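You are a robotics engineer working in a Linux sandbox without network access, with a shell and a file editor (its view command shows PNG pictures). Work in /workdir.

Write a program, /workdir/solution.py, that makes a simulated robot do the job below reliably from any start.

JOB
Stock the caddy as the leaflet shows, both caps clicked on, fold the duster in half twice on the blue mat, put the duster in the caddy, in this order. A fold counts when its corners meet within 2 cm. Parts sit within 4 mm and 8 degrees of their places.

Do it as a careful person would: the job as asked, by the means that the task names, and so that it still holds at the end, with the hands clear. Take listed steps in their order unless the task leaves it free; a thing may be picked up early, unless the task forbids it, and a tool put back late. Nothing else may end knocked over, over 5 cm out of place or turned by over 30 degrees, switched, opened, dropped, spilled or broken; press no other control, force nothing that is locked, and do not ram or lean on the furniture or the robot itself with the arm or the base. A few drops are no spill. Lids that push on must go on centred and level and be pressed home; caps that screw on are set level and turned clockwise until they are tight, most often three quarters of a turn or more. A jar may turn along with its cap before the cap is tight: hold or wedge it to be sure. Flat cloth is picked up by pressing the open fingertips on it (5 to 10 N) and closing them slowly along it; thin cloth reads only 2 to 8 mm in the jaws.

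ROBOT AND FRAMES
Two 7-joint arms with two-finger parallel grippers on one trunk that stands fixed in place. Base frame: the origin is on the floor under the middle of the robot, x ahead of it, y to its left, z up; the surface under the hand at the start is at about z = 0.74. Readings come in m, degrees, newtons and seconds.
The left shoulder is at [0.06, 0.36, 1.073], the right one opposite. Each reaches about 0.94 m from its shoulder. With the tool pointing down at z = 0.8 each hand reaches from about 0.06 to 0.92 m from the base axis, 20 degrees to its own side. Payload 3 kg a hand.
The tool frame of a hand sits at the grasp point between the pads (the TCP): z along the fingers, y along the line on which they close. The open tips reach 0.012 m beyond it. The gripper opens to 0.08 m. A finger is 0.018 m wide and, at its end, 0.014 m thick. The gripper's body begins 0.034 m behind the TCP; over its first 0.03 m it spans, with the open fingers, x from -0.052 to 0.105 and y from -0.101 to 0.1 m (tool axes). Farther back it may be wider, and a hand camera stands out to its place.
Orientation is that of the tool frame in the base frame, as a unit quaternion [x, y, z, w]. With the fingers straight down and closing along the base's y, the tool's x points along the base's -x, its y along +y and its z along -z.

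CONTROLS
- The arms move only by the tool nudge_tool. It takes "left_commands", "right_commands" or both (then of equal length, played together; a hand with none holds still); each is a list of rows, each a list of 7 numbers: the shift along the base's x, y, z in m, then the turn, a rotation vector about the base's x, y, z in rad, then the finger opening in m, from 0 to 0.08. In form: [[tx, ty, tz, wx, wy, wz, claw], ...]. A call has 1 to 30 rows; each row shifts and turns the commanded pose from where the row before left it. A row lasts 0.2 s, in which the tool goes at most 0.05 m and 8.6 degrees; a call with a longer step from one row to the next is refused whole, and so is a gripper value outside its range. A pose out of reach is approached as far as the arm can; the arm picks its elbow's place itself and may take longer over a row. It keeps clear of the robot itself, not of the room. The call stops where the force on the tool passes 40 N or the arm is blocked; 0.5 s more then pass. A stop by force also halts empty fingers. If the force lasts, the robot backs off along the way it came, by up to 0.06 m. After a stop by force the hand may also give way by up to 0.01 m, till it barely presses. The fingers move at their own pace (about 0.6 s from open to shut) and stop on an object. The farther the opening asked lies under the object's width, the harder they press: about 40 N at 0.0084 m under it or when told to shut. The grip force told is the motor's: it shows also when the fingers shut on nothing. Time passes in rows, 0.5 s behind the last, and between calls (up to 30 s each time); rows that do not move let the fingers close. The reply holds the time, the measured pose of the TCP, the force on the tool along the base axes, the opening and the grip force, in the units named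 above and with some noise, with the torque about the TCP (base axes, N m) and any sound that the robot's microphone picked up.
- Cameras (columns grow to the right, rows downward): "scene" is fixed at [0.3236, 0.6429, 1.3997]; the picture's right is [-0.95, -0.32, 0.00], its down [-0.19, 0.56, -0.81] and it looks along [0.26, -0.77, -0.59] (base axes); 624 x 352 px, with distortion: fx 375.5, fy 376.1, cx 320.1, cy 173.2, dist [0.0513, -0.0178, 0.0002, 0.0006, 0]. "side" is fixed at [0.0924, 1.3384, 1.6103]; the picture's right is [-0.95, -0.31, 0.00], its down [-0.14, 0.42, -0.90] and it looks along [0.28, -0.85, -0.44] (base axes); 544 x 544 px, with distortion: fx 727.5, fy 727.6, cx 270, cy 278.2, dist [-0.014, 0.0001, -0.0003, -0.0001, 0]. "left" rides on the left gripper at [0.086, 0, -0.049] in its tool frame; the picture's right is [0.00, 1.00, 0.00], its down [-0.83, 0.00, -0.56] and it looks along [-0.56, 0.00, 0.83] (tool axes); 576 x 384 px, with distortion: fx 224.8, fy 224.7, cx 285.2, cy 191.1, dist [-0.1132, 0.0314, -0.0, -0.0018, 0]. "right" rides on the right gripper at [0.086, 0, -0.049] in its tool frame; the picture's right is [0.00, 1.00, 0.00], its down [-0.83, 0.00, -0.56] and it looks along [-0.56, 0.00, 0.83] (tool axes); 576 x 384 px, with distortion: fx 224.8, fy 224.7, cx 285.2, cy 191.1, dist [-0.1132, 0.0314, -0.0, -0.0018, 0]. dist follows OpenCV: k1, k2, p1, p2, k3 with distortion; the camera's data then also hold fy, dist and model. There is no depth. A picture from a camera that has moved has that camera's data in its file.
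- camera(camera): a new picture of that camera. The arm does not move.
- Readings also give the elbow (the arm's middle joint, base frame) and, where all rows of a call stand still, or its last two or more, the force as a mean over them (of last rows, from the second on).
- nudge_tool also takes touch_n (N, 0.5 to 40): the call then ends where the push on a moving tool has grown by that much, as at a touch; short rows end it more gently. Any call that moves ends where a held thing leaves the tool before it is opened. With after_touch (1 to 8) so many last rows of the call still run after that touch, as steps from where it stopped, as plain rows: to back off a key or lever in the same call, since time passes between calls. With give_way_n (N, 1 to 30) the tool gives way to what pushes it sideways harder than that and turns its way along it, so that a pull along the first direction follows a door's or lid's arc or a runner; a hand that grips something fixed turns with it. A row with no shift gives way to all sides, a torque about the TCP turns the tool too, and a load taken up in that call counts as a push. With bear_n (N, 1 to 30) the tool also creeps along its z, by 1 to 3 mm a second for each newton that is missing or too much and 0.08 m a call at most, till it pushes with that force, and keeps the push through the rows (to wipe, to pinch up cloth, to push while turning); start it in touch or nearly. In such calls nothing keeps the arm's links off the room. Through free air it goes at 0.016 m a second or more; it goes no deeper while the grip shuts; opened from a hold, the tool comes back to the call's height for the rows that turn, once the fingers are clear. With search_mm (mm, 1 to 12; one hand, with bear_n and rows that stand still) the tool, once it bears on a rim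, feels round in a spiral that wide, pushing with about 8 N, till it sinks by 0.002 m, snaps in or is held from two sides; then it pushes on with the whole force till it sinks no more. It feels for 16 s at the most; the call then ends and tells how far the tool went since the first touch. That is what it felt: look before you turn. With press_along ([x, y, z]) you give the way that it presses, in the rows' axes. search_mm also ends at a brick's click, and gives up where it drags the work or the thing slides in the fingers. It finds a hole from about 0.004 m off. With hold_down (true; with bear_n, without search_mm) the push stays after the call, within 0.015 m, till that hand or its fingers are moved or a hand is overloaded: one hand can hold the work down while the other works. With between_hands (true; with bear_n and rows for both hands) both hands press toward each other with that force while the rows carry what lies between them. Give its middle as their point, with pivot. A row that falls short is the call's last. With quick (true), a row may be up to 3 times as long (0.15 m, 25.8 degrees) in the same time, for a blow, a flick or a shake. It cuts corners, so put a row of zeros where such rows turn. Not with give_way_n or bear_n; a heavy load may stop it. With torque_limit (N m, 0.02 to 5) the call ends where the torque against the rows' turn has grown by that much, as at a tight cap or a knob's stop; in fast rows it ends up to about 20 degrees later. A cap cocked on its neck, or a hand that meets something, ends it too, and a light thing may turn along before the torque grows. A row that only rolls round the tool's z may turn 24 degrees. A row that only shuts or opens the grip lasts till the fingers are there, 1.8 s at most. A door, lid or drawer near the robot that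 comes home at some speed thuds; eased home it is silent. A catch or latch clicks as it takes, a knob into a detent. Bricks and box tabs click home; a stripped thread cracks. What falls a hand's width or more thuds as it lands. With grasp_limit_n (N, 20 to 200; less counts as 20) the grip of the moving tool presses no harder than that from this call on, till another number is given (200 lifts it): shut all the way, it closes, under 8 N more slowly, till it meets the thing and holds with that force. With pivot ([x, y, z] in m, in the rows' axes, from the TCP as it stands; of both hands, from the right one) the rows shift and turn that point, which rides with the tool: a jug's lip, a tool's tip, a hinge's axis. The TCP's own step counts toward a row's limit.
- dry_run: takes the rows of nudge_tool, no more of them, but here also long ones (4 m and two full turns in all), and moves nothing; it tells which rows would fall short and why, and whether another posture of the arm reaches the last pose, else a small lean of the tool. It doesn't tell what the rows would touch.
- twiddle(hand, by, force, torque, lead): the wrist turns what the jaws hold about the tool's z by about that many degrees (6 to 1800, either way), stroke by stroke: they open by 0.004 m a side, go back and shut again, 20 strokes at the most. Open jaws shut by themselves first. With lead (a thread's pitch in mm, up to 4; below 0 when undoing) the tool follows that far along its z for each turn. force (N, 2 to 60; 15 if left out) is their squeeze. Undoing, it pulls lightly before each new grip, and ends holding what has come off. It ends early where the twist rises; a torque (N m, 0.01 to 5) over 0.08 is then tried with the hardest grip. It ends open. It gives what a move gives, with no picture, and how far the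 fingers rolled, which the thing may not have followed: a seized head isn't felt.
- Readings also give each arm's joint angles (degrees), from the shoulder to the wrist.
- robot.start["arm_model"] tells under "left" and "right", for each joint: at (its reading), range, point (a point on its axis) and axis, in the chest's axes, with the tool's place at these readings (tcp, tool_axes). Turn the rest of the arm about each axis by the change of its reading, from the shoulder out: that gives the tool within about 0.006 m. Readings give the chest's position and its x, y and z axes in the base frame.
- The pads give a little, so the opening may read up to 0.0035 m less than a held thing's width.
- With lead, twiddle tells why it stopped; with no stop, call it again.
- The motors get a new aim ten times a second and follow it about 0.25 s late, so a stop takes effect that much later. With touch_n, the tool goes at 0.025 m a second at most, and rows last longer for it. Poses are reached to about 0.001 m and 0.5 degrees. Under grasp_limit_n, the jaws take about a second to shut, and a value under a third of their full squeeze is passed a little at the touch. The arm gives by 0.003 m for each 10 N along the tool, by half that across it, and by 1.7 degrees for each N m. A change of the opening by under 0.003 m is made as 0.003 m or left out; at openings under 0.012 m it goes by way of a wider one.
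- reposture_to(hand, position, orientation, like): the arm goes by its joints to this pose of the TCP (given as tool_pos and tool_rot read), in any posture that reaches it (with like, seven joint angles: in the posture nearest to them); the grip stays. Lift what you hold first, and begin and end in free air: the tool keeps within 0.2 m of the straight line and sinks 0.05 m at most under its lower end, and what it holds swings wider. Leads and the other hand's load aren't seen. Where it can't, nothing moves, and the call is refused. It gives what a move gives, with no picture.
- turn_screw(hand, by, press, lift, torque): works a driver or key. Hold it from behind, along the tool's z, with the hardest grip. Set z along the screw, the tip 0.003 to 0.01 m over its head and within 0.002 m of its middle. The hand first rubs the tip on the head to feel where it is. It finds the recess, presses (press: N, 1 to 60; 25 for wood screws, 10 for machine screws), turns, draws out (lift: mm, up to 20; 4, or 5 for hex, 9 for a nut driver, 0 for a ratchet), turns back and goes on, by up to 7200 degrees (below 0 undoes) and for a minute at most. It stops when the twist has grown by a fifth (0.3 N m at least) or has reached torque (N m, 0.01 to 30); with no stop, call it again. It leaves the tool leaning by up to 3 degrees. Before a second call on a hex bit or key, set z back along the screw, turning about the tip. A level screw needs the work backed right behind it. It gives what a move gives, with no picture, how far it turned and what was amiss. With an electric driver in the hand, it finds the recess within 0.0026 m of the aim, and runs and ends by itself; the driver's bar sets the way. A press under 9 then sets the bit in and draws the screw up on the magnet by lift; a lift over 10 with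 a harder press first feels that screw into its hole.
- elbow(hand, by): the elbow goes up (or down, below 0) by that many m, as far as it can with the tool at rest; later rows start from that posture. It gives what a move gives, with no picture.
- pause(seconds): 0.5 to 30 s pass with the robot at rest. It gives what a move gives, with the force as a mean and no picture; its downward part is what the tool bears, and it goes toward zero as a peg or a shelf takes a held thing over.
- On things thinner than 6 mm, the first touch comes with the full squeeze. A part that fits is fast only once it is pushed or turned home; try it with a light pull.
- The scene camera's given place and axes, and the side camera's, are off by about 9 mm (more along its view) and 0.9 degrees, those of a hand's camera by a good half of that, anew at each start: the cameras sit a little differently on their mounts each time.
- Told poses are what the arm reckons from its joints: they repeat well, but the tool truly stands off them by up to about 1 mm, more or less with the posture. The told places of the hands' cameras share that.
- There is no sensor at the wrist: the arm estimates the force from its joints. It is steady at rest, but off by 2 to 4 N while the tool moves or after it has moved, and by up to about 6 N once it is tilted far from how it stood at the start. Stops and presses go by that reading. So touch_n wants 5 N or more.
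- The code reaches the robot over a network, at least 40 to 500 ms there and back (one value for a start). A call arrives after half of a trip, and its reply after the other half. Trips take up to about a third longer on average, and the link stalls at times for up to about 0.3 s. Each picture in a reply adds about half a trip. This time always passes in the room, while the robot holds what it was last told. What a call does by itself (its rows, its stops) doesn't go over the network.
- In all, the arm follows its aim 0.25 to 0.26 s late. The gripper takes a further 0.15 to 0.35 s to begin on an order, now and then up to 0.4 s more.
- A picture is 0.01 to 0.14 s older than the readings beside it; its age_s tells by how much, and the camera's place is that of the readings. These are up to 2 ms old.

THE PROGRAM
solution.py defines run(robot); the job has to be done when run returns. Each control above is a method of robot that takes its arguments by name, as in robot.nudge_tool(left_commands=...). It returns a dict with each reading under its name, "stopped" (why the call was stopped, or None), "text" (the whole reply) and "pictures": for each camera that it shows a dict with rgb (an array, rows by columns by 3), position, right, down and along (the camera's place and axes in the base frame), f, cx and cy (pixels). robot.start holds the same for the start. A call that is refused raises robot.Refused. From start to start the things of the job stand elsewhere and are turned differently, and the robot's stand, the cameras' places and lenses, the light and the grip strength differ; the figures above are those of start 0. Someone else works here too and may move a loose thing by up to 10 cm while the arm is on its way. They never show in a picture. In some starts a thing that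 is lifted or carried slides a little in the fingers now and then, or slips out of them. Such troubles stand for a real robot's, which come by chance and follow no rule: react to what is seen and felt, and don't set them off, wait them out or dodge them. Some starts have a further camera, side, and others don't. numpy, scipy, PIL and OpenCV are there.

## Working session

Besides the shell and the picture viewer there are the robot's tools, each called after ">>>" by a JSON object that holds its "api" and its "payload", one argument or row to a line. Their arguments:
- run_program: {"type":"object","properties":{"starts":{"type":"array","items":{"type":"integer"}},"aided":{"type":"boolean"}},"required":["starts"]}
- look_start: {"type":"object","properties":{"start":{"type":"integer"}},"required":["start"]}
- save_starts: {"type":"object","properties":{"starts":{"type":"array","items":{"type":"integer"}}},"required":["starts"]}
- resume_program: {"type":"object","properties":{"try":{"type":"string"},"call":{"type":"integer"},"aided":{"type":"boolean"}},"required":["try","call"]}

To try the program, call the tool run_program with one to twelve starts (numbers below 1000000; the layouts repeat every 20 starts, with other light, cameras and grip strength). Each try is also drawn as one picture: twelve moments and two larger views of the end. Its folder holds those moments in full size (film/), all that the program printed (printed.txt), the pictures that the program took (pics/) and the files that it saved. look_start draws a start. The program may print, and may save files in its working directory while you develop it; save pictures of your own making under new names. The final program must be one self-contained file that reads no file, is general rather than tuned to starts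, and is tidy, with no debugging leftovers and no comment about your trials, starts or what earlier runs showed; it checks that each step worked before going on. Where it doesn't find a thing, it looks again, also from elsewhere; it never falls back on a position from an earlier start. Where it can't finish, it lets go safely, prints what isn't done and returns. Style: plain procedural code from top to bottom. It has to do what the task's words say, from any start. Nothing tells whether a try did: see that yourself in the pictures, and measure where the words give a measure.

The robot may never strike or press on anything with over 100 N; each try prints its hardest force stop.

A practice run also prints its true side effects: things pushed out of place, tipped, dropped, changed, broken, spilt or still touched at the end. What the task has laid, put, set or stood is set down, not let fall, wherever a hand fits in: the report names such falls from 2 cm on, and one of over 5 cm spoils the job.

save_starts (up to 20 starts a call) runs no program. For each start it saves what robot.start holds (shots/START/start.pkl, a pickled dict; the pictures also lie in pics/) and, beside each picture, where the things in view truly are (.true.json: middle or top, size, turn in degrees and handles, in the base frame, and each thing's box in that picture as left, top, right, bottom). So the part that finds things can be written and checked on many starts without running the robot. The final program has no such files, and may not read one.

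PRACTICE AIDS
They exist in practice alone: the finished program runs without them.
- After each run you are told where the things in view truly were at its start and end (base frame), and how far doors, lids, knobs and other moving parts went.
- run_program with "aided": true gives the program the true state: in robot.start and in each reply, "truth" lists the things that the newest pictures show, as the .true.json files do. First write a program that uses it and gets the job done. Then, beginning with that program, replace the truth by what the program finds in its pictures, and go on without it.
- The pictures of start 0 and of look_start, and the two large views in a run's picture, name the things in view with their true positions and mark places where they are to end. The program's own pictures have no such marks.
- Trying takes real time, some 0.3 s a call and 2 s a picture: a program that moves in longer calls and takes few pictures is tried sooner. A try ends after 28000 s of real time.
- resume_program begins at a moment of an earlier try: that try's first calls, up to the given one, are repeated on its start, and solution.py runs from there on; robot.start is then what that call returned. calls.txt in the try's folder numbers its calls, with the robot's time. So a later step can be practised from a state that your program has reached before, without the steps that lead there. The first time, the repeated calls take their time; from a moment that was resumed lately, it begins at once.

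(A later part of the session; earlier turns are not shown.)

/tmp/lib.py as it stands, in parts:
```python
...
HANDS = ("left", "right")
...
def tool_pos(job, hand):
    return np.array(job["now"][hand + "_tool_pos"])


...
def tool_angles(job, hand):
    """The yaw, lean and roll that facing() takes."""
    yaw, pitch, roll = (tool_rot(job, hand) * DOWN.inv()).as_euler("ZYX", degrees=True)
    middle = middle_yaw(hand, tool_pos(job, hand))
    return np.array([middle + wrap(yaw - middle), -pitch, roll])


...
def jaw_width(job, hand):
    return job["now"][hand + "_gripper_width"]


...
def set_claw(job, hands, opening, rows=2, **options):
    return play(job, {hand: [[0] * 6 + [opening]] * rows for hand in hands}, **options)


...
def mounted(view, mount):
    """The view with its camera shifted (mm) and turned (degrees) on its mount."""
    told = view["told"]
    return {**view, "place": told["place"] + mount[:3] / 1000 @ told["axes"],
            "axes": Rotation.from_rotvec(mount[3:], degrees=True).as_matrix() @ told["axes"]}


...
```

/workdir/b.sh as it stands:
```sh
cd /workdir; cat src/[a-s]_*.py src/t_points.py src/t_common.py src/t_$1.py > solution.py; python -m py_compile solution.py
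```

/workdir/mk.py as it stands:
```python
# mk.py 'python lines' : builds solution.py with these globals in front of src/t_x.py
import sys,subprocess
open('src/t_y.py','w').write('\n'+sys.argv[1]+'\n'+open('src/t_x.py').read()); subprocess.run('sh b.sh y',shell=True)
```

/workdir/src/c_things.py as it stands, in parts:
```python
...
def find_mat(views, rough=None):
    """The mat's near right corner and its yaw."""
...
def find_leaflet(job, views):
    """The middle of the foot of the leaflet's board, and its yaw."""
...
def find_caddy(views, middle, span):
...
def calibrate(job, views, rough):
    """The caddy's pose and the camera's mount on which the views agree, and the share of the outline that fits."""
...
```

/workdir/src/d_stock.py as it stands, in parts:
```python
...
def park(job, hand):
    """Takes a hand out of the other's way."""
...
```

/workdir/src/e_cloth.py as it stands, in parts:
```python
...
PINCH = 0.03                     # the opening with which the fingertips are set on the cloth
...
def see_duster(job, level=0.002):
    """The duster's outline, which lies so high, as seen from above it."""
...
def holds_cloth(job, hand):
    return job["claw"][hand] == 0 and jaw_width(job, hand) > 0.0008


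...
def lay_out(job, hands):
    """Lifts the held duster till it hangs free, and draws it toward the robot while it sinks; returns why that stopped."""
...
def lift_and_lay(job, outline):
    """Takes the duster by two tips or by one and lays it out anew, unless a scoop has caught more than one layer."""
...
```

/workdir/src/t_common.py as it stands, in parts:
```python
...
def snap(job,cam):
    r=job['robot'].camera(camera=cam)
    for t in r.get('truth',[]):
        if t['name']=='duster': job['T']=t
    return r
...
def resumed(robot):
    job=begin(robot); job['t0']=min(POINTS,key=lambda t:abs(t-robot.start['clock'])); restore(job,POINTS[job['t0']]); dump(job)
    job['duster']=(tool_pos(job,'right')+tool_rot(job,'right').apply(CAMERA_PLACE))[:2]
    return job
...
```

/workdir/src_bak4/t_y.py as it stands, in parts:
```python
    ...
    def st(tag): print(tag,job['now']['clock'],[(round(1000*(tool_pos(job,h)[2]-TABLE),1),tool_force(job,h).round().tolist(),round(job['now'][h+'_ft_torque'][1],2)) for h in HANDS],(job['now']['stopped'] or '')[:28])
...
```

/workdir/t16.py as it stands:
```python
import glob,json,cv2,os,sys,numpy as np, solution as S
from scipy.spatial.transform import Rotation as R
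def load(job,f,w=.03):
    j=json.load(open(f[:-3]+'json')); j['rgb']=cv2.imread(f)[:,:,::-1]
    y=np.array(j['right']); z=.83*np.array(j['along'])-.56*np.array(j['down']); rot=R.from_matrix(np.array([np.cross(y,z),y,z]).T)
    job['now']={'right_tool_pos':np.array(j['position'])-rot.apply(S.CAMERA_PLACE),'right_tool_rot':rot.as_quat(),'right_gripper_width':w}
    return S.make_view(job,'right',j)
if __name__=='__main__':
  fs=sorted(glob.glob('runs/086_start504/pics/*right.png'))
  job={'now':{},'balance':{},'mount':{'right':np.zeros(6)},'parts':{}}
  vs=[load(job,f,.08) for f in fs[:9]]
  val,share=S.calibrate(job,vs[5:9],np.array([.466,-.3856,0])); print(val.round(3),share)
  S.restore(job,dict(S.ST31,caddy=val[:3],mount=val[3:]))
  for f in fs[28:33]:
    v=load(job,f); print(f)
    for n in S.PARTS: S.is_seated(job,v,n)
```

View /workdir/v/a.png

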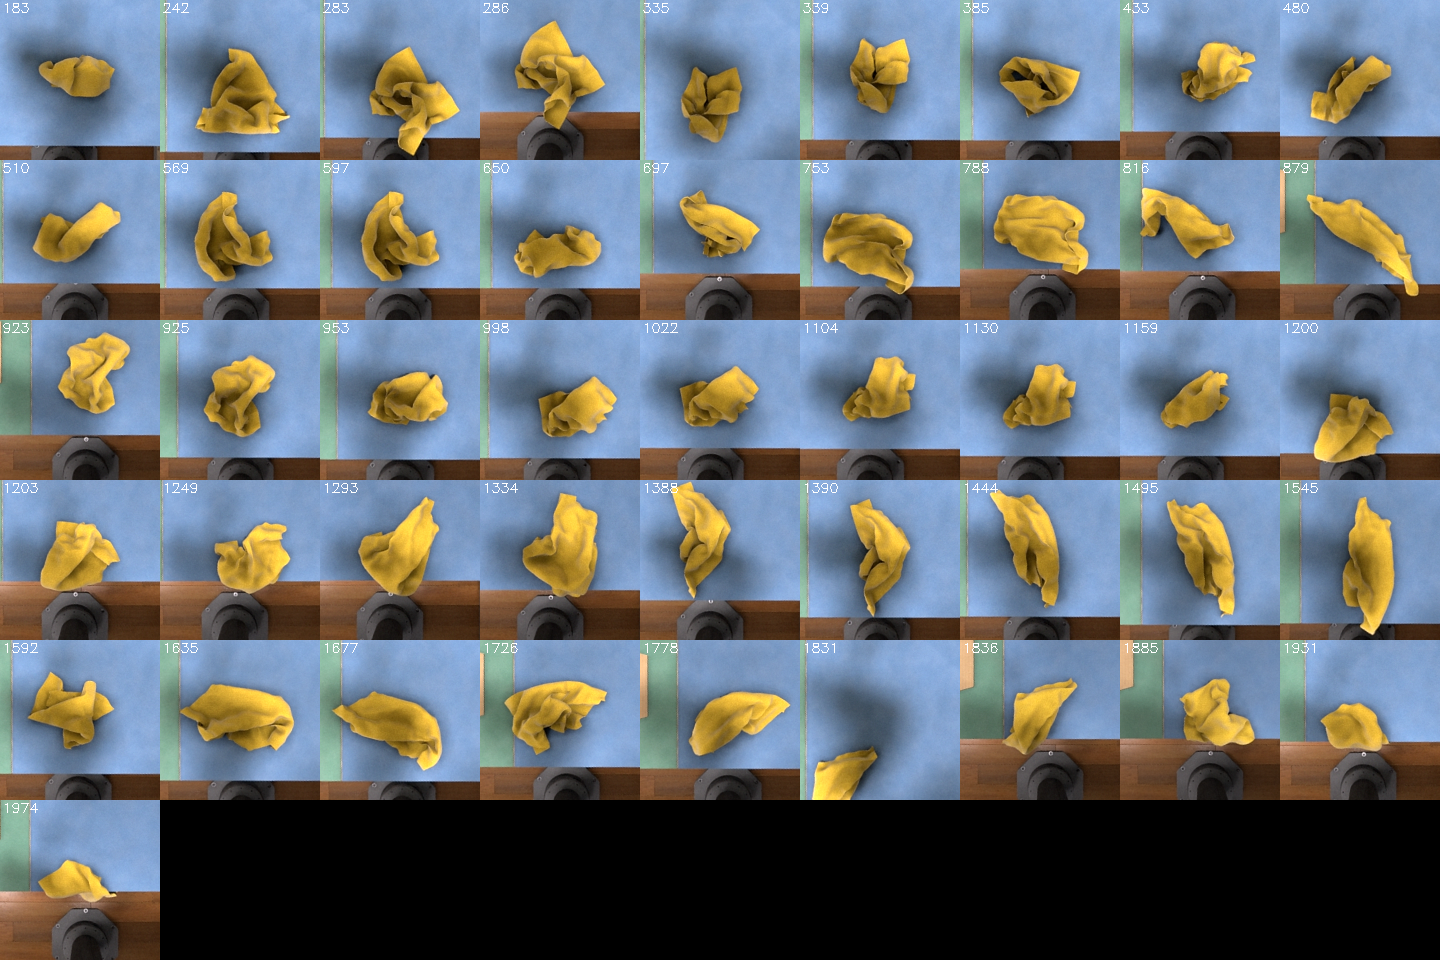

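```bash
cd /workdir && cat > st.py <<'E'
# st.py run_dir: STATE worked out from a run's own pictures
import glob,json,cv2,os,sys,numpy as np, solution as S
from t16 import load
d=sys.argv[1]
fs=sorted(glob.glob(d+'/pics/*right.png'),key=lambda f:int(os.path.basename(f).split('_')[0]))
job={'now':{},'balance':{},'mount':{'right':np.zeros(6)},'parts':{}}
vs=[load(job,f,.08) for f in fs[:9]]
val,share=S.calibrate(job,vs[4:9],S.find_caddy(vs[4:9],(*(vs[6]['place'][:2]+(.086,0)),0),(.06,.06,180))[0])
vs=[S.mounted(v,val[3:]) for v in vs]; job['mat'],_=S.find_mat(vs); lf,_=S.find_leaflet(job,vs)
print({'mat':job['mat'].round(4).tolist(),'leaflet':lf.round(4).tolist(),'caddy':val[:3].round(4).tolist(),'mount':val[3:].round(3).tolist()})
E
sh b.sh all; python st.py runs/087_start516 | tee v/st516; grep -n "camera" runs/087_start516/calls.txt | awk '$2>170 && $2<340'; awk '$2>183 && $2<290' runs/087_start516/calls.txt | awk '{printf "%s:%s%s ",$1,$2,($4=="nudge_tool"?"":substr($4,1,3))}'
cat > src/t_x.py <<'E'

def run(robot):
    job=resumed(robot)
    print([(job['now'][h+'_tool_pos'],job['now'][h+'_joint angles'],job['now'][h+'_wrist_force']) for h in HANDS])
    for k in range(N): lift_and_lay(job,see_duster(job))
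    see_duster(job)
E
python mk.py "N=3; POINTS={0:$(cat v/st516)}"
```

```text
{'mat': [0.4, -0.5656, 0.0], 'leaflet': [0.868, -0.3011, 1.6], 'caddy': [0.6662, -0.4354, 0.0965], 'mount': [3.259, 3.035, 8.617, 0.557, 0.076, 0.043]}
99:99 175.3 s camera
101:101 183.1 s camera
118:118 242.7 s camera
135:135 283.0 s camera
138:138 286.6 s camera
155:155 335.7 s camera
158:158 339.3 s camera
101:183.1cam 102:190.5 103:195.0 104:197.5 105:199.6 106:200.8 107:209.1 108:210.6 109:214.5 110:217.4 111:220.5 112:225.2 113:231.1 114:232.5 115:234.0 116:237.3 117:242.5 118:242.7cam 119:248.6 120:252.2 121:254.4 122:256.5 123:257.6 124:258.7 125:263.1 126:264.6 127:266.1 128:267.5 129:269.8 130:274.1 131:276.7 132:278.2 133:279.1 134:282.9 135:283.0cam 136:285.1 137:286.4rep 138:286.6cam 
```

>>> {"api": "resume_program", "payload": {
  "try": "087_start516",
  "call": 118,
  "aided": true
}}

```text
start 516: the program ran to its end; ended at 396 s after 57 calls; force stops 0; side effects: none; picture: runs/088_start516/film.png
truly, at the start (base frame, m): screen spray middle [0.513, -0.295, 0.788], turned -2.0 degrees; swab tube middle [0.77, -0.458, 0.775], turned 111.0 degrees; dusting brush middle [0.805, -0.362, 0.777], turned 169.0 degrees; key cleaner middle [0.81, -0.315, 0.78], turned -90.0 degrees; spray cap middle [0.63, -0.261, 0.753], turned -147.0 degrees; tube cap middle [0.67, -0.211, 0.748], turned 10.0 degrees; duster middle [0.572, -0.108, 0.765], its own corners [[0.529, -0.119, 0.741], [0.587, -0.197, 0.741], [0.541, -0.183, 0.743], [0.59, -0.017, 0.742]], 17% lying open; blue mat top [0.747, -0.207, 0.74], turned -90.0 degrees; caddy top [0.542, -0.436, 0.744], turned -90.0 degrees; keyboard middle [0.29, -0.758, 1.044], turned -180.0 degrees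; postal box lid flap middle [0.602, 0.25, 0.741], turned to 0.0 degrees (shut 90.0, open 0.0); caddy middle [0.574, -0.436, 0.752], turned -90.0 degrees; postal box right lid wing middle [0.49, 0.344, 0.741], turned to 0.0 degrees (shut 90.0, open 0.0); postal box lid middle [0.602, 0.347, 0.741], turned to 0.0 degrees (shut 90.0, open 0.0)
truly, at the end (base frame, m): screen spray middle [0.667, -0.368, 0.792], turned -11.0 degrees; swab tube middle [0.667, -0.42, 0.779], turned 113.0 degrees; dusting brush middle [0.666, -0.466, 0.781], turned -156.0 degrees; key cleaner middle [0.667, -0.507, 0.784], turned -48.0 degrees; spray cap middle [0.667, -0.368, 0.831], turned -151.0 degrees; tube cap middle [0.667, -0.42, 0.815], turned 73.0 degrees; duster middle [0.592, -0.02, 0.742], its own corners [[0.465, -0.166, 0.741], [0.733, -0.144, 0.741], [0.722, 0.127, 0.741], [0.463, 0.108, 0.757]], 98% lying open; blue mat top [0.747, -0.207, 0.74], turned -90.0 degrees; caddy top [0.542, -0.435, 0.744], turned -90.0 degrees; postal box right lid wing middle [0.49, 0.344, 0.741], turned to 0.0 degrees (shut 90.0, open 0.0); postal box right back ear middle [0.48, 0.45, 0.741], turned to 0.0 degrees (shut 90.0, open 0.0); postal box lid middle [0.602, 0.347, 0.741], turned to 0.0 degrees (shut 90.0, open 0.0); postal box back wall middle [0.602, 0.449, 0.741], turned to -0.0 degrees (shut 90.0, open 0.0); postal box lid flap middle [0.602, 0.25, 0.741], turned to 0.0 degrees (shut 90.0, open 0.0); postal box right side middle [0.48, 0.557, 0.741], turned to 0.0 degrees (shut 90.0, open 0.0); postal box middle [0.602, 0.557, 0.741], turned -180.0 degrees
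truly, parts that move: postal box lid flap turns from 90 (shut) to 0 (open) degrees: 0 at the start, 0 to 0 on the way, 0 at the end; postal box right lid wing turns from 90 (shut) to 0 (open) degrees: 0 at the start, 0 to 0 on the way, 0 at the end; postal box lid turns from 90 (shut) to 0 (open) degrees: 0 at the start, 0 to 0 on the way, 0 at the end; postal box back wall turns from 90 (shut) to 0 (open) degrees: -0 at the start, -0 to -0 on the way, -0 at the end; postal box left lid wing turns from 90 (shut) to 0 (open) degrees: 0 at the start, 0 to 0 on the way, 0 at the end; postal box left back ear turns from 90 (shut) to 0 (open) degrees: 0 at the start, 0 to 0 on the way, 0 at the end; postal box right back ear turns from 90 (shut) to 0 (open) degrees: 0 at the start, 0 to 0 on the way, 0 at the end; postal box right side turns from 90 (shut) to 0 (open) degrees: 0 at the start, 0 to 0 on the way, 0 at the end
STATE {'mat': [0.4, -0.5656, 0.0], 'leaflet': [0.868, -0.3011, 1.6], 'caddy': [0.6662, -0.4354, 0.0965], 'mount': [3.259, 3.035, 8.617, 0.557, 0.076, 0.043]}
[([0.5005, 0.3797, 1.0403], [-11.6, -16.5, 8.8, 141.2, 2.8, 55.0, -74.7], [-2.4, -1.0, -0.5]), ([0.5268, -0.0131, 1.0699], [37.6, 0.1, 3.0, 123.0, -27.9, 46.2, -106.9], [1.5, 0.8, -0.8])]
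SEE 1 244.3 0.38 0.785 (652 -6 1) (494 -144 25) (497 -120 1) (508 63 1) Q [[445 -109] [542 -114] [683 -30] [447 86]] [ 98. 164. 263. 195.] [24]
 pairs [0.87, 0.35, 0.32] 0.69 True
 grip {'left': ([0.475, 0.073], [-26.0, 0.0, 0.0]), 'right': ([0.633, -0.003], [154.0, 20.0, 0.0])}
  took 272.0 13 {'l': 0.0023, 'r': 0.0023} [11, 6]
  stretched 0.208 [0.0023, 0.0023]
SEE 2 300.6 0.78 0.766 (433 -144 4) (694 -127 1) (658 139 2) (497 50 22) Q [[447 -166] [691 -123] [649 199] [462 51]] [248. 326. 238. 218.] []
 pairs [1.24, 0.26, 0.21] 1.22 True
 grip {'left': ([0.658, 0.119], [-82.0, 0.0, 0.0]), 'right': ([0.691, -0.109], [98.0, 0.0, 0.0])}
  took 322.4 13 {'l': 0.0016, 'r': 0.002} [5, 7]
  stretched 0.231 [0.0016, 0.002]
SEE 3 348.3 0.97 0.753 (707 -196 6) (444 -159 11) (462 105 3) (728 72 3) Q [[438 -165] [708 -194] [733 75] [463 105]] [271. 270. 272. 272.] []
 pairs [1.14, 0.75, 0.65] 1.12 True
 grip {'left': ([0.725, 0.055], [-94.0, 0.0, 0.0]), 'right': ([0.709, -0.179], [86.0, 0.0, 0.0])}
  took 370.1 13 {'l': 0.0023, 'r': 0.002} [4, 3]
  stretched 0.238 [0.0023, 0.002]
SEE 4 396.0 0.98 0.757 (465 -166 1) (733 -144 1) (722 127 1) (463 108 17) Q [[463 -164] [734 -149] [720 125] [447 108]] [272. 274. 273. 273.] []
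```

```bash
cd /workdir && cat > src/t_x.py <<'E'

def run(robot):
    job=resumed(robot); spots={h:tool_pos(job,h)[:2] for h in HANDS if holds_cloth(job,h)}
    print([(job['now'][h+'_tool_pos'],tool_angles(job,h).round(),job['now'][h+'_joint angles'],job['now'][h+'_wrist_force'],jaw_width(job,h)) for h in HANDS])
    snap(job,'scene')
    if lay_out(job, list(spots)) and len(spots) == 2:
        snap(job,'scene'); print(job['now']['stopped'])
        free = "left" if holds_cloth(job, "right") else "right"
        set_claw(job, [free], PINCH)
        park(job, free)
        del spots[free]
        print(lay_out(job, list(spots))); snap(job,'scene')
E
python mk.py "N=3; POINTS={0:$(cat v/st516)}"; awk '$2>286 && $2<700' runs/087_start516/calls.txt | awk '{printf "%s%.1f%s", (p=="camera"?"\n"$1": ":" "),$2-t,($4=="nudge_tool"?"":substr($4,1,3)); t=$2; p=$4}'
```

```text
 286.4rep 0.2cam
139: 7.2 4.9 2.3 2.1 1.1 1.1 3.8 1.7 2.6 2.1 4.1 5.5 1.4 2.2 0.9 5.9 0.2cam
156: 2.0 1.5rep 0.1cam
159: 6.0 3.8 2.6 2.1 1.1 1.1 8.6 1.5 2.7 1.5 3.5 3.2 1.5 0.9 3.8 1.7rep 0.2cam
176: 6.7 3.7 2.8 2.0 1.1 1.1 3.0 5.9 1.5 3.3 1.5 3.1 5.3 1.9 1.0 4.7 0.2cam
193: 7.2 3.7 1.3rep 2.3 2.1 1.1 1.1 2.5 5.9 1.5 2.3 1.5 3.9 3.1 1.5 0.9 4.3 0.2cam
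211: 7.8 1.5 1.9 1.1 1.1 7.1 1.4 2.2 1.7 0.9 3.6 0.2cam
223: 6.4 3.4 2.3 2.1 1.0 2.2 5.9 1.7 1.4 2.0 1.1 7.7 1.5 2.8 1.7 3.3 3.7 1.5 0.9 4.1 1.4rep 0.1cam
245: 7.2 4.1 2.5 1.4 0.9 1.5 3.6 4.9 1.7rep 0.2cam
255: 8.2 4.2 2.7 2.1 1.1 1.1 4.6 1.7 1.6 1.9 1.1 3.2 1.5 2.8 1.8 3.5 3.0 1.5 0.9 4.3 0.2cam
276: 8.8 3.5 2.3 1.8 1.1 1.1 1.1 4.3 1.5 3.2 2.3 3.1 5.2 2.1 0.9 3.8 1.5rep 0.2cam
```

>>> {"api": "resume_program", "payload": {
  "try": "087_start516",
  "call": 126,
  "aided": true
}}

```text
start 516: the program ran to its end; ended at 275 s after 7 calls; force stops 2, the hardest at 55 N; side effects: none; picture: runs/089_start516/film.png
truly, at the start (base frame, m): screen spray middle [0.513, -0.295, 0.788], turned -2.0 degrees; swab tube middle [0.77, -0.458, 0.775], turned 111.0 degrees; dusting brush middle [0.805, -0.362, 0.777], turned 169.0 degrees; key cleaner middle [0.81, -0.315, 0.78], turned -90.0 degrees; spray cap middle [0.63, -0.261, 0.753], turned -147.0 degrees; tube cap middle [0.67, -0.211, 0.748], turned 10.0 degrees; duster middle [0.572, -0.108, 0.765], its own corners [[0.529, -0.119, 0.741], [0.587, -0.197, 0.741], [0.541, -0.183, 0.743], [0.59, -0.017, 0.742]], 17% lying open; blue mat top [0.747, -0.207, 0.74], turned -90.0 degrees; caddy top [0.542, -0.436, 0.744], turned -90.0 degrees; keyboard middle [0.29, -0.758, 1.044], turned -180.0 degrees; postal box lid flap middle [0.602, 0.25, 0.741], turned to 0.0 degrees (shut 90.0, open 0.0); caddy middle [0.574, -0.436, 0.752], turned -90.0 degrees; postal box right lid wing middle [0.49, 0.344, 0.741], turned to 0.0 degrees (shut 90.0, open 0.0); postal box lid middle [0.602, 0.347, 0.741], turned to 0.0 degrees (shut 90.0, open 0.0)
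truly, at the end (base frame, m): screen spray middle [0.667, -0.368, 0.792], turned -11.0 degrees; swab tube middle [0.667, -0.42, 0.779], turned 113.0 degrees; dusting brush middle [0.666, -0.466, 0.781], turned -156.0 degrees; key cleaner middle [0.667, -0.507, 0.784], turned -48.0 degrees; spray cap middle [0.667, -0.368, 0.831], turned -151.0 degrees; tube cap middle [0.667, -0.42, 0.815], turned 73.0 degrees; duster middle [0.483, -0.06, 0.753], its own corners [[0.62, -0.061, 0.741], [0.462, -0.185, 0.741], [0.386, -0.094, 0.694], [0.461, 0.036, 0.741]], 39% lying open; blue mat top [0.747, -0.207, 0.74], turned -90.0 degrees; caddy top [0.542, -0.435, 0.744], turned -90.0 degrees; postal box right lid wing middle [0.49, 0.344, 0.741], turned to 0.0 degrees (shut 90.0, open 0.0); postal box right back ear middle [0.48, 0.45, 0.741], turned to 0.0 degrees (shut 90.0, open 0.0); postal box lid middle [0.602, 0.347, 0.741], turned to 0.0 degrees (shut 90.0, open 0.0); postal box back wall middle [0.602, 0.449, 0.741], turned to -0.0 degrees (shut 90.0, open 0.0); postal box lid flap middle [0.602, 0.25, 0.741], turned to 0.0 degrees (shut 90.0, open 0.0); postal box right side middle [0.48, 0.557, 0.741], turned to 0.0 degrees (shut 90.0, open 0.0); postal box middle [0.602, 0.557, 0.741], turned -180.0 degrees
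truly, parts that move: postal box lid flap turns from 90 (shut) to 0 (open) degrees: 0 at the start, 0 to 0 on the way, 0 at the end; postal box right lid wing turns from 90 (shut) to 0 (open) degrees: 0 at the start, 0 to 0 on the way, 0 at the end; postal box lid turns from 90 (shut) to 0 (open) degrees: 0 at the start, 0 to 0 on the way, 0 at the end; postal box right back ear turns from 90 (shut) to 0 (open) degrees: 0 at the start, 0 to 0 on the way, 0 at the end; postal box back wall turns from 90 (shut) to 0 (open) degrees: -0 at the start, -0 to -0 on the way, -0 at the end; postal box right side turns from 90 (shut) to 0 (open) degrees: 0 at the start, 0 to 0 on the way, 0 at the end; postal box left lid wing turns from 90 (shut) to 0 (open) degrees: 0 at the start, 0 to 0 on the way, 0 at the end
STATE {'mat': [0.4, -0.5656, 0.0], 'leaflet': [0.868, -0.3011, 1.6], 'caddy': [0.6662, -0.4354, 0.0965], 'mount': [3.259, 3.035, 8.617, 0.557, 0.076, 0.043]}
[([0.4727, 0.0488, 0.7572], array([-90.,   0.,   0.]), [18.5, 32.0, 15.2, 130.7, -24.5, 19.5, -35.6], [-1.3, -1.0, 3.2], 0.0016), ([0.4703, -0.0971, 0.7601], array([135.,  20.,  -0.]), [30.8, 28.8, -0.5, 131.1, 40.3, 31.3, -141.2], [1.8, 0.5, 3.9], 0.002)]
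STOP 266.3 stopped in row 4 (left hand): the force on the tool passed its limit at 55 N (th [([0.4699, 0.041, 0.8033], [0.2521, 0.2801, 1.3253], [14.6, 25.6, 20.5, 132.9, -20.4, 22.9, -38.9]), ([0.4701, -0.0965, 0.8112], [0.224, -0.263, 1.3379], [31.2, 21.1, -1.6, 133.6, 35.9, 35.4, -136.5])]
stopped in row 4 (left hand): the force on the tool passed its limit at 55 N (the readings are from after the stop); the commanded pose is now the measured one
STOP 275.1 stopped in row 10 (right hand): the force on the tool passed its limit at 46 N ( [([0.4655, -0.0936, 0.987], [0.1289, -0.3239, 1.3901], [30.7, -0.8, -3.0, 132.4, 22.8, 56.5, -121.0])]
stopped in row 10 (right hand): the force on the tool passed its limit at 46 N (the readings are from after the stop); the commanded pose is now the measured one
```

```bash
cd /workdir; grep -h "^STOP" runs/07[5-9]*/printed.txt runs/08[01]*/printed.txt | grep -v "held thing" | cut -c1-230 | head -20; cat > src/t_x.py <<'E'

def run(robot):
    job=resumed(robot); spots={h:tool_pos(job,h)[:2] for h in HANDS if holds_cloth(job,h)}
    st=lambda:print([(job['now'][h+'_gripper_force'],job['now'][h+'_wrist_force'],jaw_width(job,h)) for h in HANDS])
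    st()
    set_claw(job,HANDS,0,grasp_limit_n=LIM); st()
    print(lay_out(job, list(spots))); st(); snap(job,'scene')
E
python mk.py "LIM=20; POINTS={0:$(cat v/st516)}"
```

```text
STOP 835.5 stopped in row 13 (right hand): the force on the tool passed its limit at 54 N ( [([0.52, -0.2213, 0.7783], [0.24, -0.2369, 1.316], [39.1, 27.4, -12.5, 134.9, -80.2, 39.7, -22.5])]
STOP 864.6 stopped in row 13 (right hand): the force on the tool passed its limit at 48 N ( [([0.5186, -0.2203, 0.7744], [0.234, -0.2209, 1.312], [45.4, 28.8, -18.5, 134.9, -78.5, 37.3, -22.7])]
STOP 894.5 stopped in row 13 (right hand): the force on the tool passed its limit at 46 N ( [([0.5197, -0.2215, 0.774], [0.2231, -0.202, 1.307], [53.6, 30.6, -26.8, 135.1, -75.0, 33.4, -24.1])]
STOP 686.8 stopped in row 8 (right hand): the force on the tool passed its limit at 40 N (t [([0.6476, -0.2927, 0.772], [0.3101, -0.3309, 1.2819], [5.0, 35.7, 5.0, 126.6, 26.1, -2.0, -31.5])]
STOP 698.0 stopped in row 1 (right hand): the force on the tool passed its limit at 44 N (t [([0.6511, -0.2948, 0.7718], [0.29, -0.2371, 1.2692], [36.2, 39.7, -26.5, 124.6, 2.5, 6.3, 53.7])]
STOP 710.3 stopped in row 8 (right hand): the force on the tool passed its limit at 40 N (t [([0.6568, -0.2986, 0.7719], [0.2999, -0.2679, 1.274], [27.3, 38.0, -20.6, 123.8, -12.4, 5.4, 56.3])]
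STOP 118.7 stopped in row 1 (right hand): the force on the tool passed its limit at 40 N (t [([0.5637, -0.1244, 0.757], [0.2901, -0.2728, 1.2881], [18.9, 34.4, 5.4, 123.4, -7.5, 22.5, -39.8])]
STOP 302.8 stopped in row 2 (left hand): the force on the tool passed its limit at 40 N (th [([0.3449, 0.1162, 0.7567], [0.2042, 0.223, 1.332], [49.8, 23.3, -15.0, 160.3, -27.3, -14.5, 23.5]), ([0.4842, -0.0005, 0.7543], [0.2311, 
STOP 423.1 stopped in row 2 (left hand): the force on the tool passed its limit at 40 N (th [([0.4444, 0.0888, 0.7546], [0.258, 0.266, 1.316], [21.5, 27.6, 10.1, 139.6, -20.5, 13.9, -44.6])]
STOP 502.1 stopped in row 2 (right hand): the force on the tool passed its limit at 40 N (t [([0.534, -0.0857, 0.7548], [0.29, 0.193, 1.2339], [32.7, 46.1, 10.9, 100.9, -14.4, 34.5, -128.1]), ([0.3339, -0.0824, 0.7578], [0.081, -0
STOP 524.3 stopped in row 26 (right hand): the arm was blocked (forearm on something outsid [([0.5246, 0.0898, 1.0693], [0.1239, 0.321, 1.3911], [19.0, -1.4, 11.1, 120.4, 0.3, 61.3, -80.1]), ([0.4627, -0.093, 1.0701], [0.243, -0.5
STOP 531.7 stopped in row 5 (right hand): the arm was blocked (forearm on something outside [([0.4643, -0.0945, 0.9769], [0.246, -0.5182, 1.2901], [120.0, -48.6, -82.7, 135.7, -54.1, 62.1, 1.0])]
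STOP 633.8 stopped in row 13 (right hand): the force on the tool passed its limit at 40 N ( [([0.4995, 0.0532, 0.7546], [0.2813, 0.2569, 1.2899], [21.0, 33.9, 12.1, 125.4, -15.8, 24.6, -68.7]), ([0.4191, -0.121, 0.7534], [0.2229, 
STOP 735.6 stopped in row 7 (right hand): the force on the tool passed its limit at 40 N (t [([0.4491, 0.1179, 0.7546], [0.2541, 0.2711, 1.32], [21.8, 26.3, 7.2, 142.1, -15.1, 12.2, -43.4]), ([0.4615, -0.1092, 0.7543], [0.229, -0.
STOP 944.6 stopped in row 2 (left hand): the force on the tool passed its limit at 40 N (th [([0.4549, 0.1406, 0.7547], [0.254, 0.277, 1.322], [20.8, 25.7, 5.8, 143.4, -12.0, 11.3, -51.8]), ([0.456, -0.0909, 0.7544], [0.2321, -0.2
STOP 993.7 stopped in row 2 (left hand): the force on the tool passed its limit at 40 N (th [([0.435, 0.1351, 0.757], [0.2488, 0.2801, 1.327], [20.0, 24.3, 7.3, 146.0, -18.6, 10.3, -43.7])]
STOP 1495.5 stopped in row 2 (right hand): the force on the tool passed its limit at 40 N (t [([0.5669, -0.0408, 0.7547], [0.3169, 0.2362, 1.2308], [20.4, 47.0, 18.6, 101.6, -23.8, 35.4, -122.6]), ([0.3443, -0.0573, 0.7562], [0.09
STOP 1523.9 stopped in row 5 (right hand): the arm was blocked; the commanded pose is now th [([0.5747, 0.1384, 1.0587], [0.1541, 0.3259, 1.3843], [2.7, 3.3, 21.0, 116.6, -1.6, 60.7, -67.1]), ([0.5739, -0.0992, 1.0606], [0.2788, -
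STOP 1577.8 stopped in row 2 (left hand): the force on the tool passed its limit at 40 N (th [([0.3385, 0.0149, 0.7564], [0.1959, 0.1982, 1.322], [53.3, 25.8, -8.7, 145.2, -50.0, 1.1, 74.8]), ([0.5672, -0.0706, 0.756], [0.2609, -0
STOP 1717.1 stopped in row 26 (right hand): the arm was blocked (forearm on something outsid [([0.5172, 0.085, 1.0701], [0.1497, 0.3741, 1.3868], [-70.5, 11.4, 103.7, 121.6, -9.3, 60.7, -69.2]), ([0.4656, -0.0817, 1.0701], [0.2529
```

>>> {"api": "resume_program", "payload": {
  "try": "087_start516",
  "call": 126,
  "aided": true
}}

```text
start 516: the program ran to its end; ended at 268 s after 3 calls; force stops 0; side effects: ck cloth is still touched; picture: runs/090_start516/film.png
truly, at the start (base frame, m): screen spray middle [0.513, -0.295, 0.788], turned -2.0 degrees; swab tube middle [0.77, -0.458, 0.775], turned 111.0 degrees; dusting brush middle [0.805, -0.362, 0.777], turned 169.0 degrees; key cleaner middle [0.81, -0.315, 0.78], turned -90.0 degrees; spray cap middle [0.63, -0.261, 0.753], turned -147.0 degrees; tube cap middle [0.67, -0.211, 0.748], turned 10.0 degrees; duster middle [0.572, -0.108, 0.765], its own corners [[0.529, -0.119, 0.741], [0.587, -0.197, 0.741], [0.541, -0.183, 0.743], [0.59, -0.017, 0.742]], 17% lying open; blue mat top [0.747, -0.207, 0.74], turned -90.0 degrees; caddy top [0.542, -0.436, 0.744], turned -90.0 degrees; keyboard middle [0.29, -0.758, 1.044], turned -180.0 degrees; postal box lid flap middle [0.602, 0.25, 0.741], turned to 0.0 degrees (shut 90.0, open 0.0); caddy middle [0.574, -0.436, 0.752], turned -90.0 degrees; postal box right lid wing middle [0.49, 0.344, 0.741], turned to 0.0 degrees (shut 90.0, open 0.0); postal box lid middle [0.602, 0.347, 0.741], turned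 to 0.0 degrees (shut 90.0, open 0.0)
truly, at the end (base frame, m): screen spray middle [0.667, -0.368, 0.792], turned -11.0 degrees; swab tube middle [0.667, -0.42, 0.779], turned 113.0 degrees; dusting brush middle [0.666, -0.466, 0.781], turned -156.0 degrees; key cleaner middle [0.667, -0.507, 0.784], turned -48.0 degrees; spray cap middle [0.667, -0.368, 0.831], turned -151.0 degrees; tube cap middle [0.667, -0.42, 0.815], turned 73.0 degrees; duster middle [0.506, -0.04, 0.772], its own corners [[0.654, 0.0, 0.741], [0.463, -0.164, 0.748], [0.464, -0.134, 0.789], [0.498, 0.068, 0.741]], 40% lying open; blue mat top [0.747, -0.207, 0.74], turned -90.0 degrees; caddy top [0.542, -0.435, 0.744], turned -90.0 degrees; postal box lid flap middle [0.602, 0.25, 0.741], turned to 0.0 degrees (shut 90.0, open 0.0); postal box right lid wing middle [0.49, 0.344, 0.741], turned to 0.0 degrees (shut 90.0, open 0.0); postal box lid middle [0.602, 0.347, 0.741], turned to 0.0 degrees (shut 90.0, open 0.0); caddy middle [0.574, -0.435, 0.752], turned -90.0 degrees; postal box right back ear middle [0.48, 0.45, 0.741], turned to 0.0 degrees (shut 90.0, open 0.0); postal box back wall middle [0.602, 0.449, 0.741], turned to -0.0 degrees (shut 90.0, open 0.0)
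truly, parts that move: postal box lid flap turns from 90 (shut) to 0 (open) degrees: 0 at the start, 0 to 0 on the way, 0 at the end; postal box right lid wing turns from 90 (shut) to 0 (open) degrees: 0 at the start, 0 to 0 on the way, 0 at the end; postal box lid turns from 90 (shut) to 0 (open) degrees: 0 at the start, 0 to 0 on the way, 0 at the end; postal box back wall turns from 90 (shut) to 0 (open) degrees: -0 at the start, -0 to -0 on the way, -0 at the end; postal box right back ear turns from 90 (shut) to 0 (open) degrees: 0 at the start, 0 to 0 on the way, 0 at the end
STATE {'mat': [0.4, -0.5656, 0.0], 'leaflet': [0.868, -0.3011, 1.6], 'caddy': [0.6662, -0.4354, 0.0965], 'mount': [3.259, 3.035, 8.617, 0.557, 0.076, 0.043]}
[(38.9, [-1.3, -1.0, 3.2], 0.0016), (38.8, [1.8, 0.5, 3.9], 0.002)]
[(20.5, [-1.3, -0.7, 3.4], 0.002), (20.3, [1.9, 0.7, 3.9], 0.002)]
STOP 267.8 stopped in row 4 (left hand): the held thing left the tool; the commanded pose i 
stopped in row 4 (left hand): the held thing left the tool; the commanded pose is now the measured one
[(30.2, [0.2, -1.6, 0.0], 0.0), (19.9, [2.5, 1.8, 0.3], 0.002)]
```

```bash
cd /workdir && ls && wc -l src/* && cat src/a_motion.py
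```

```text
__pycache__
b.sh
cm.py
cv.py
cz.py
de.py
de2.py
dev.py
ds.py
dt.py
dv.py
ed.py
f1.py
f2.py
fin.sh
fs.py
gp.py
l.sh
lint.py
ll.sh
mk.py
mont.py
ov.py
pics
pm.py
prof.py
pt.py
pv.py
rc.py
rl.py
rs.py
runs
shots
sm.py
solution.py
sp.py
src
src_bak1
src_bak10
src_bak11
src_bak12
src_bak13
src_bak2
src_bak3
src_bak4
src_bak5
src_bak6
src_bak7
src_bak8
src_bak9
st.py
start0
t1.py
t10.py
t11.py
t12.py
t13.py
t14.py
t15.py
t16.py
t17.py
t18.py
t2.py
t3.py
t4.py
t5.py
t6.py
t7.py
t8.py
t9.py
v
   142 src/a_motion.py
   182 src/b_vision.py
   341 src/c_things.py
   539 src/d_stock.py
   475 src/e_cloth.py
   238 src/f_fold.py
    41 src/g_run.py
     3 src/t_all.py
     8 src/t_cloth.py
    80 src/t_common.py
    12 src/t_elbow.py
     9 src/t_fold.py
    13 src/t_points.py
    10 src/t_stock.py
     7 src/t_x.py
     9 src/t_y.py
  2109 total
"""Stocks the cleaning caddy, spreads and folds the duster and lays it in the caddy."""
import cv2
import numpy as np
from scipy import ndimage
from scipy.optimize import least_squares
from scipy.spatial.transform import Rotation

TABLE = 0.74
UP = np.array([0.0, 0.0, 1.0])
DOWN = Rotation.from_quat([0, 1, 0, 0])
OPEN = 0.08
TIP = 0.012                      # from the TCP to the fingertips
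HANDS = ("left", "right")
SHOULDERS = {"left": np.array([0.06, 0.36, 1.073]), "right": np.array([0.06, -0.36, 1.073])}


# ---------------------------------------------------------------- moving the hands

def at(xy, height):
    """The point that lies so high above the table."""
    return np.array([xy[0], xy[1], TABLE + height])


def unit(v):
    return np.asarray(v, float) / max(np.linalg.norm(v), 1e-9)


def heading(degrees):
    return np.array([np.cos(np.radians(degrees)), np.sin(np.radians(degrees))])


def bearing(v):
    return np.degrees(np.arctan2(v[1], v[0]))


def wrap(degrees, period=360):
    return (degrees + period / 2) % period - period / 2


def facing(yaw, lean=0.0, roll=0.0):
    """Fingers down and the camera looking toward yaw; lean swings the fingertips that way."""
    return Rotation.from_euler("ZYX", [yaw, -lean, roll], degrees=True) * DOWN


def tool_pos(job, hand):
    return np.array(job["now"][hand + "_tool_pos"])


def tool_rot(job, hand):
    return Rotation.from_quat(job["now"][hand + "_tool_rot"])


def tool_angles(job, hand):
    """The yaw, lean and roll that facing() takes."""
    yaw, pitch, roll = (tool_rot(job, hand) * DOWN.inv()).as_euler("ZYX", degrees=True)
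    middle = middle_yaw(hand, tool_pos(job, hand))
    return np.array([middle + wrap(yaw - middle), -pitch, roll])


def middle_yaw(hand, place):
    """The yaw at which the last joint is in the middle of its range."""
    return bearing(place[:2] - SHOULDERS[hand][:2]) + (45 if hand == "right" else -45)


def jaw_width(job, hand):
    return job["now"][hand + "_gripper_width"]


def tool_force(job, hand):
    return np.array(job["now"][hand + "_wrist_force"])


def play(job, rows, **options):
    """Plays rows ({hand: rows}) in as many calls as it takes; returns why they stopped, or None."""
    count = len(next(iter(rows.values())))
    for first in range(0, count, 30):
        commands = {hand + "_commands": [[float(v) for v in row] for row in own[first:first + 30]]
                    for hand, own in rows.items()}
        job["now"] = job["robot"].nudge_tool(**commands, **options)
        for hand in rows:
            job["claw"][hand] = commands[hand + "_commands"][-1][6]
        job["heard"] += str(job["now"].get("heard", ""))
        if job["now"]["stopped"]:
            return job["now"]["stopped"]
    return None


def follow(job, paths, step=0.04, claw=None, rest=0, **options):
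    """Leads the hands together through their waypoints, {hand: [(place, angles or None), ...]}."""
    rows = {hand: [] for hand in paths}
    place = {hand: tool_pos(job, hand) for hand in paths}
    angles = {hand: tool_angles(job, hand) for hand in paths}
    opening = {hand: job["claw"][hand] if claw is None else claw for hand in paths}
    for leg in zip(*paths.values()):
        shift, turn = {}, {}
        for hand, (goal, goal_angles) in zip(paths, leg):
            shift[hand] = goal - place[hand]
            turn[hand] = np.zeros(3)
            if goal_angles is not None:
                turn[hand] = np.append(goal_angles, [0, 0])[:3] - angles[hand]
        count = int(max(max(np.linalg.norm(shift[h]) / step, np.abs(turn[h]).sum() / 8.2) for h in paths)) + 1
        for hand in paths:
            for _ in range(count):
                before = facing(*angles[hand])
                angles[hand] = angles[hand] + turn[hand] / count
                swing = (facing(*angles[hand]) * before.inv()).as_rotvec()
                rows[hand].append([*shift[hand] / count, *swing, opening[hand]])
            place[hand] = place[hand] + shift[hand]
    for hand in paths:
        rows[hand] += [[0] * 6 + [opening[hand]]] * rest
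    return play(job, rows, **options)


def move(job, hand, place, angles=None, **options):
    return follow(job, {hand: [(np.asarray(place, float), angles)]}, **options)


def shift(job, hand, by, **options):
    return move(job, hand, tool_pos(job, hand) + by, **options)


def lift_to(job, hands, height, **options):
    follow(job, {hand: [(at(tool_pos(job, hand), height), None)] for hand in hands}, **options)


def set_claw(job, hands, opening, rows=2, **options):
    return play(job, {hand: [[0] * 6 + [opening]] * rows for hand in hands}, **options)


def tuck_elbow(job, hand):
    """Brings the elbow back where it has swung to a side; the tool stays."""
    outward = 1 if hand == "right" else -1
    joints = np.array(job["now"][hand + "_joint angles"], float)
    if -28 < outward * joints[2] < 9:
        return None
    joints[[0, 2]] += (joints[2] + 12 * outward) * np.array([1, -1])
    try:
        job["now"] = job["robot"].reposture_to(hand=hand, position=tool_pos(job, hand).tolist(),
                                               orientation=tool_rot(job, hand).as_quat().tolist(), like=joints.tolist())
    except job["robot"].Refused:
        return None
    return job["now"]["stopped"]
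```

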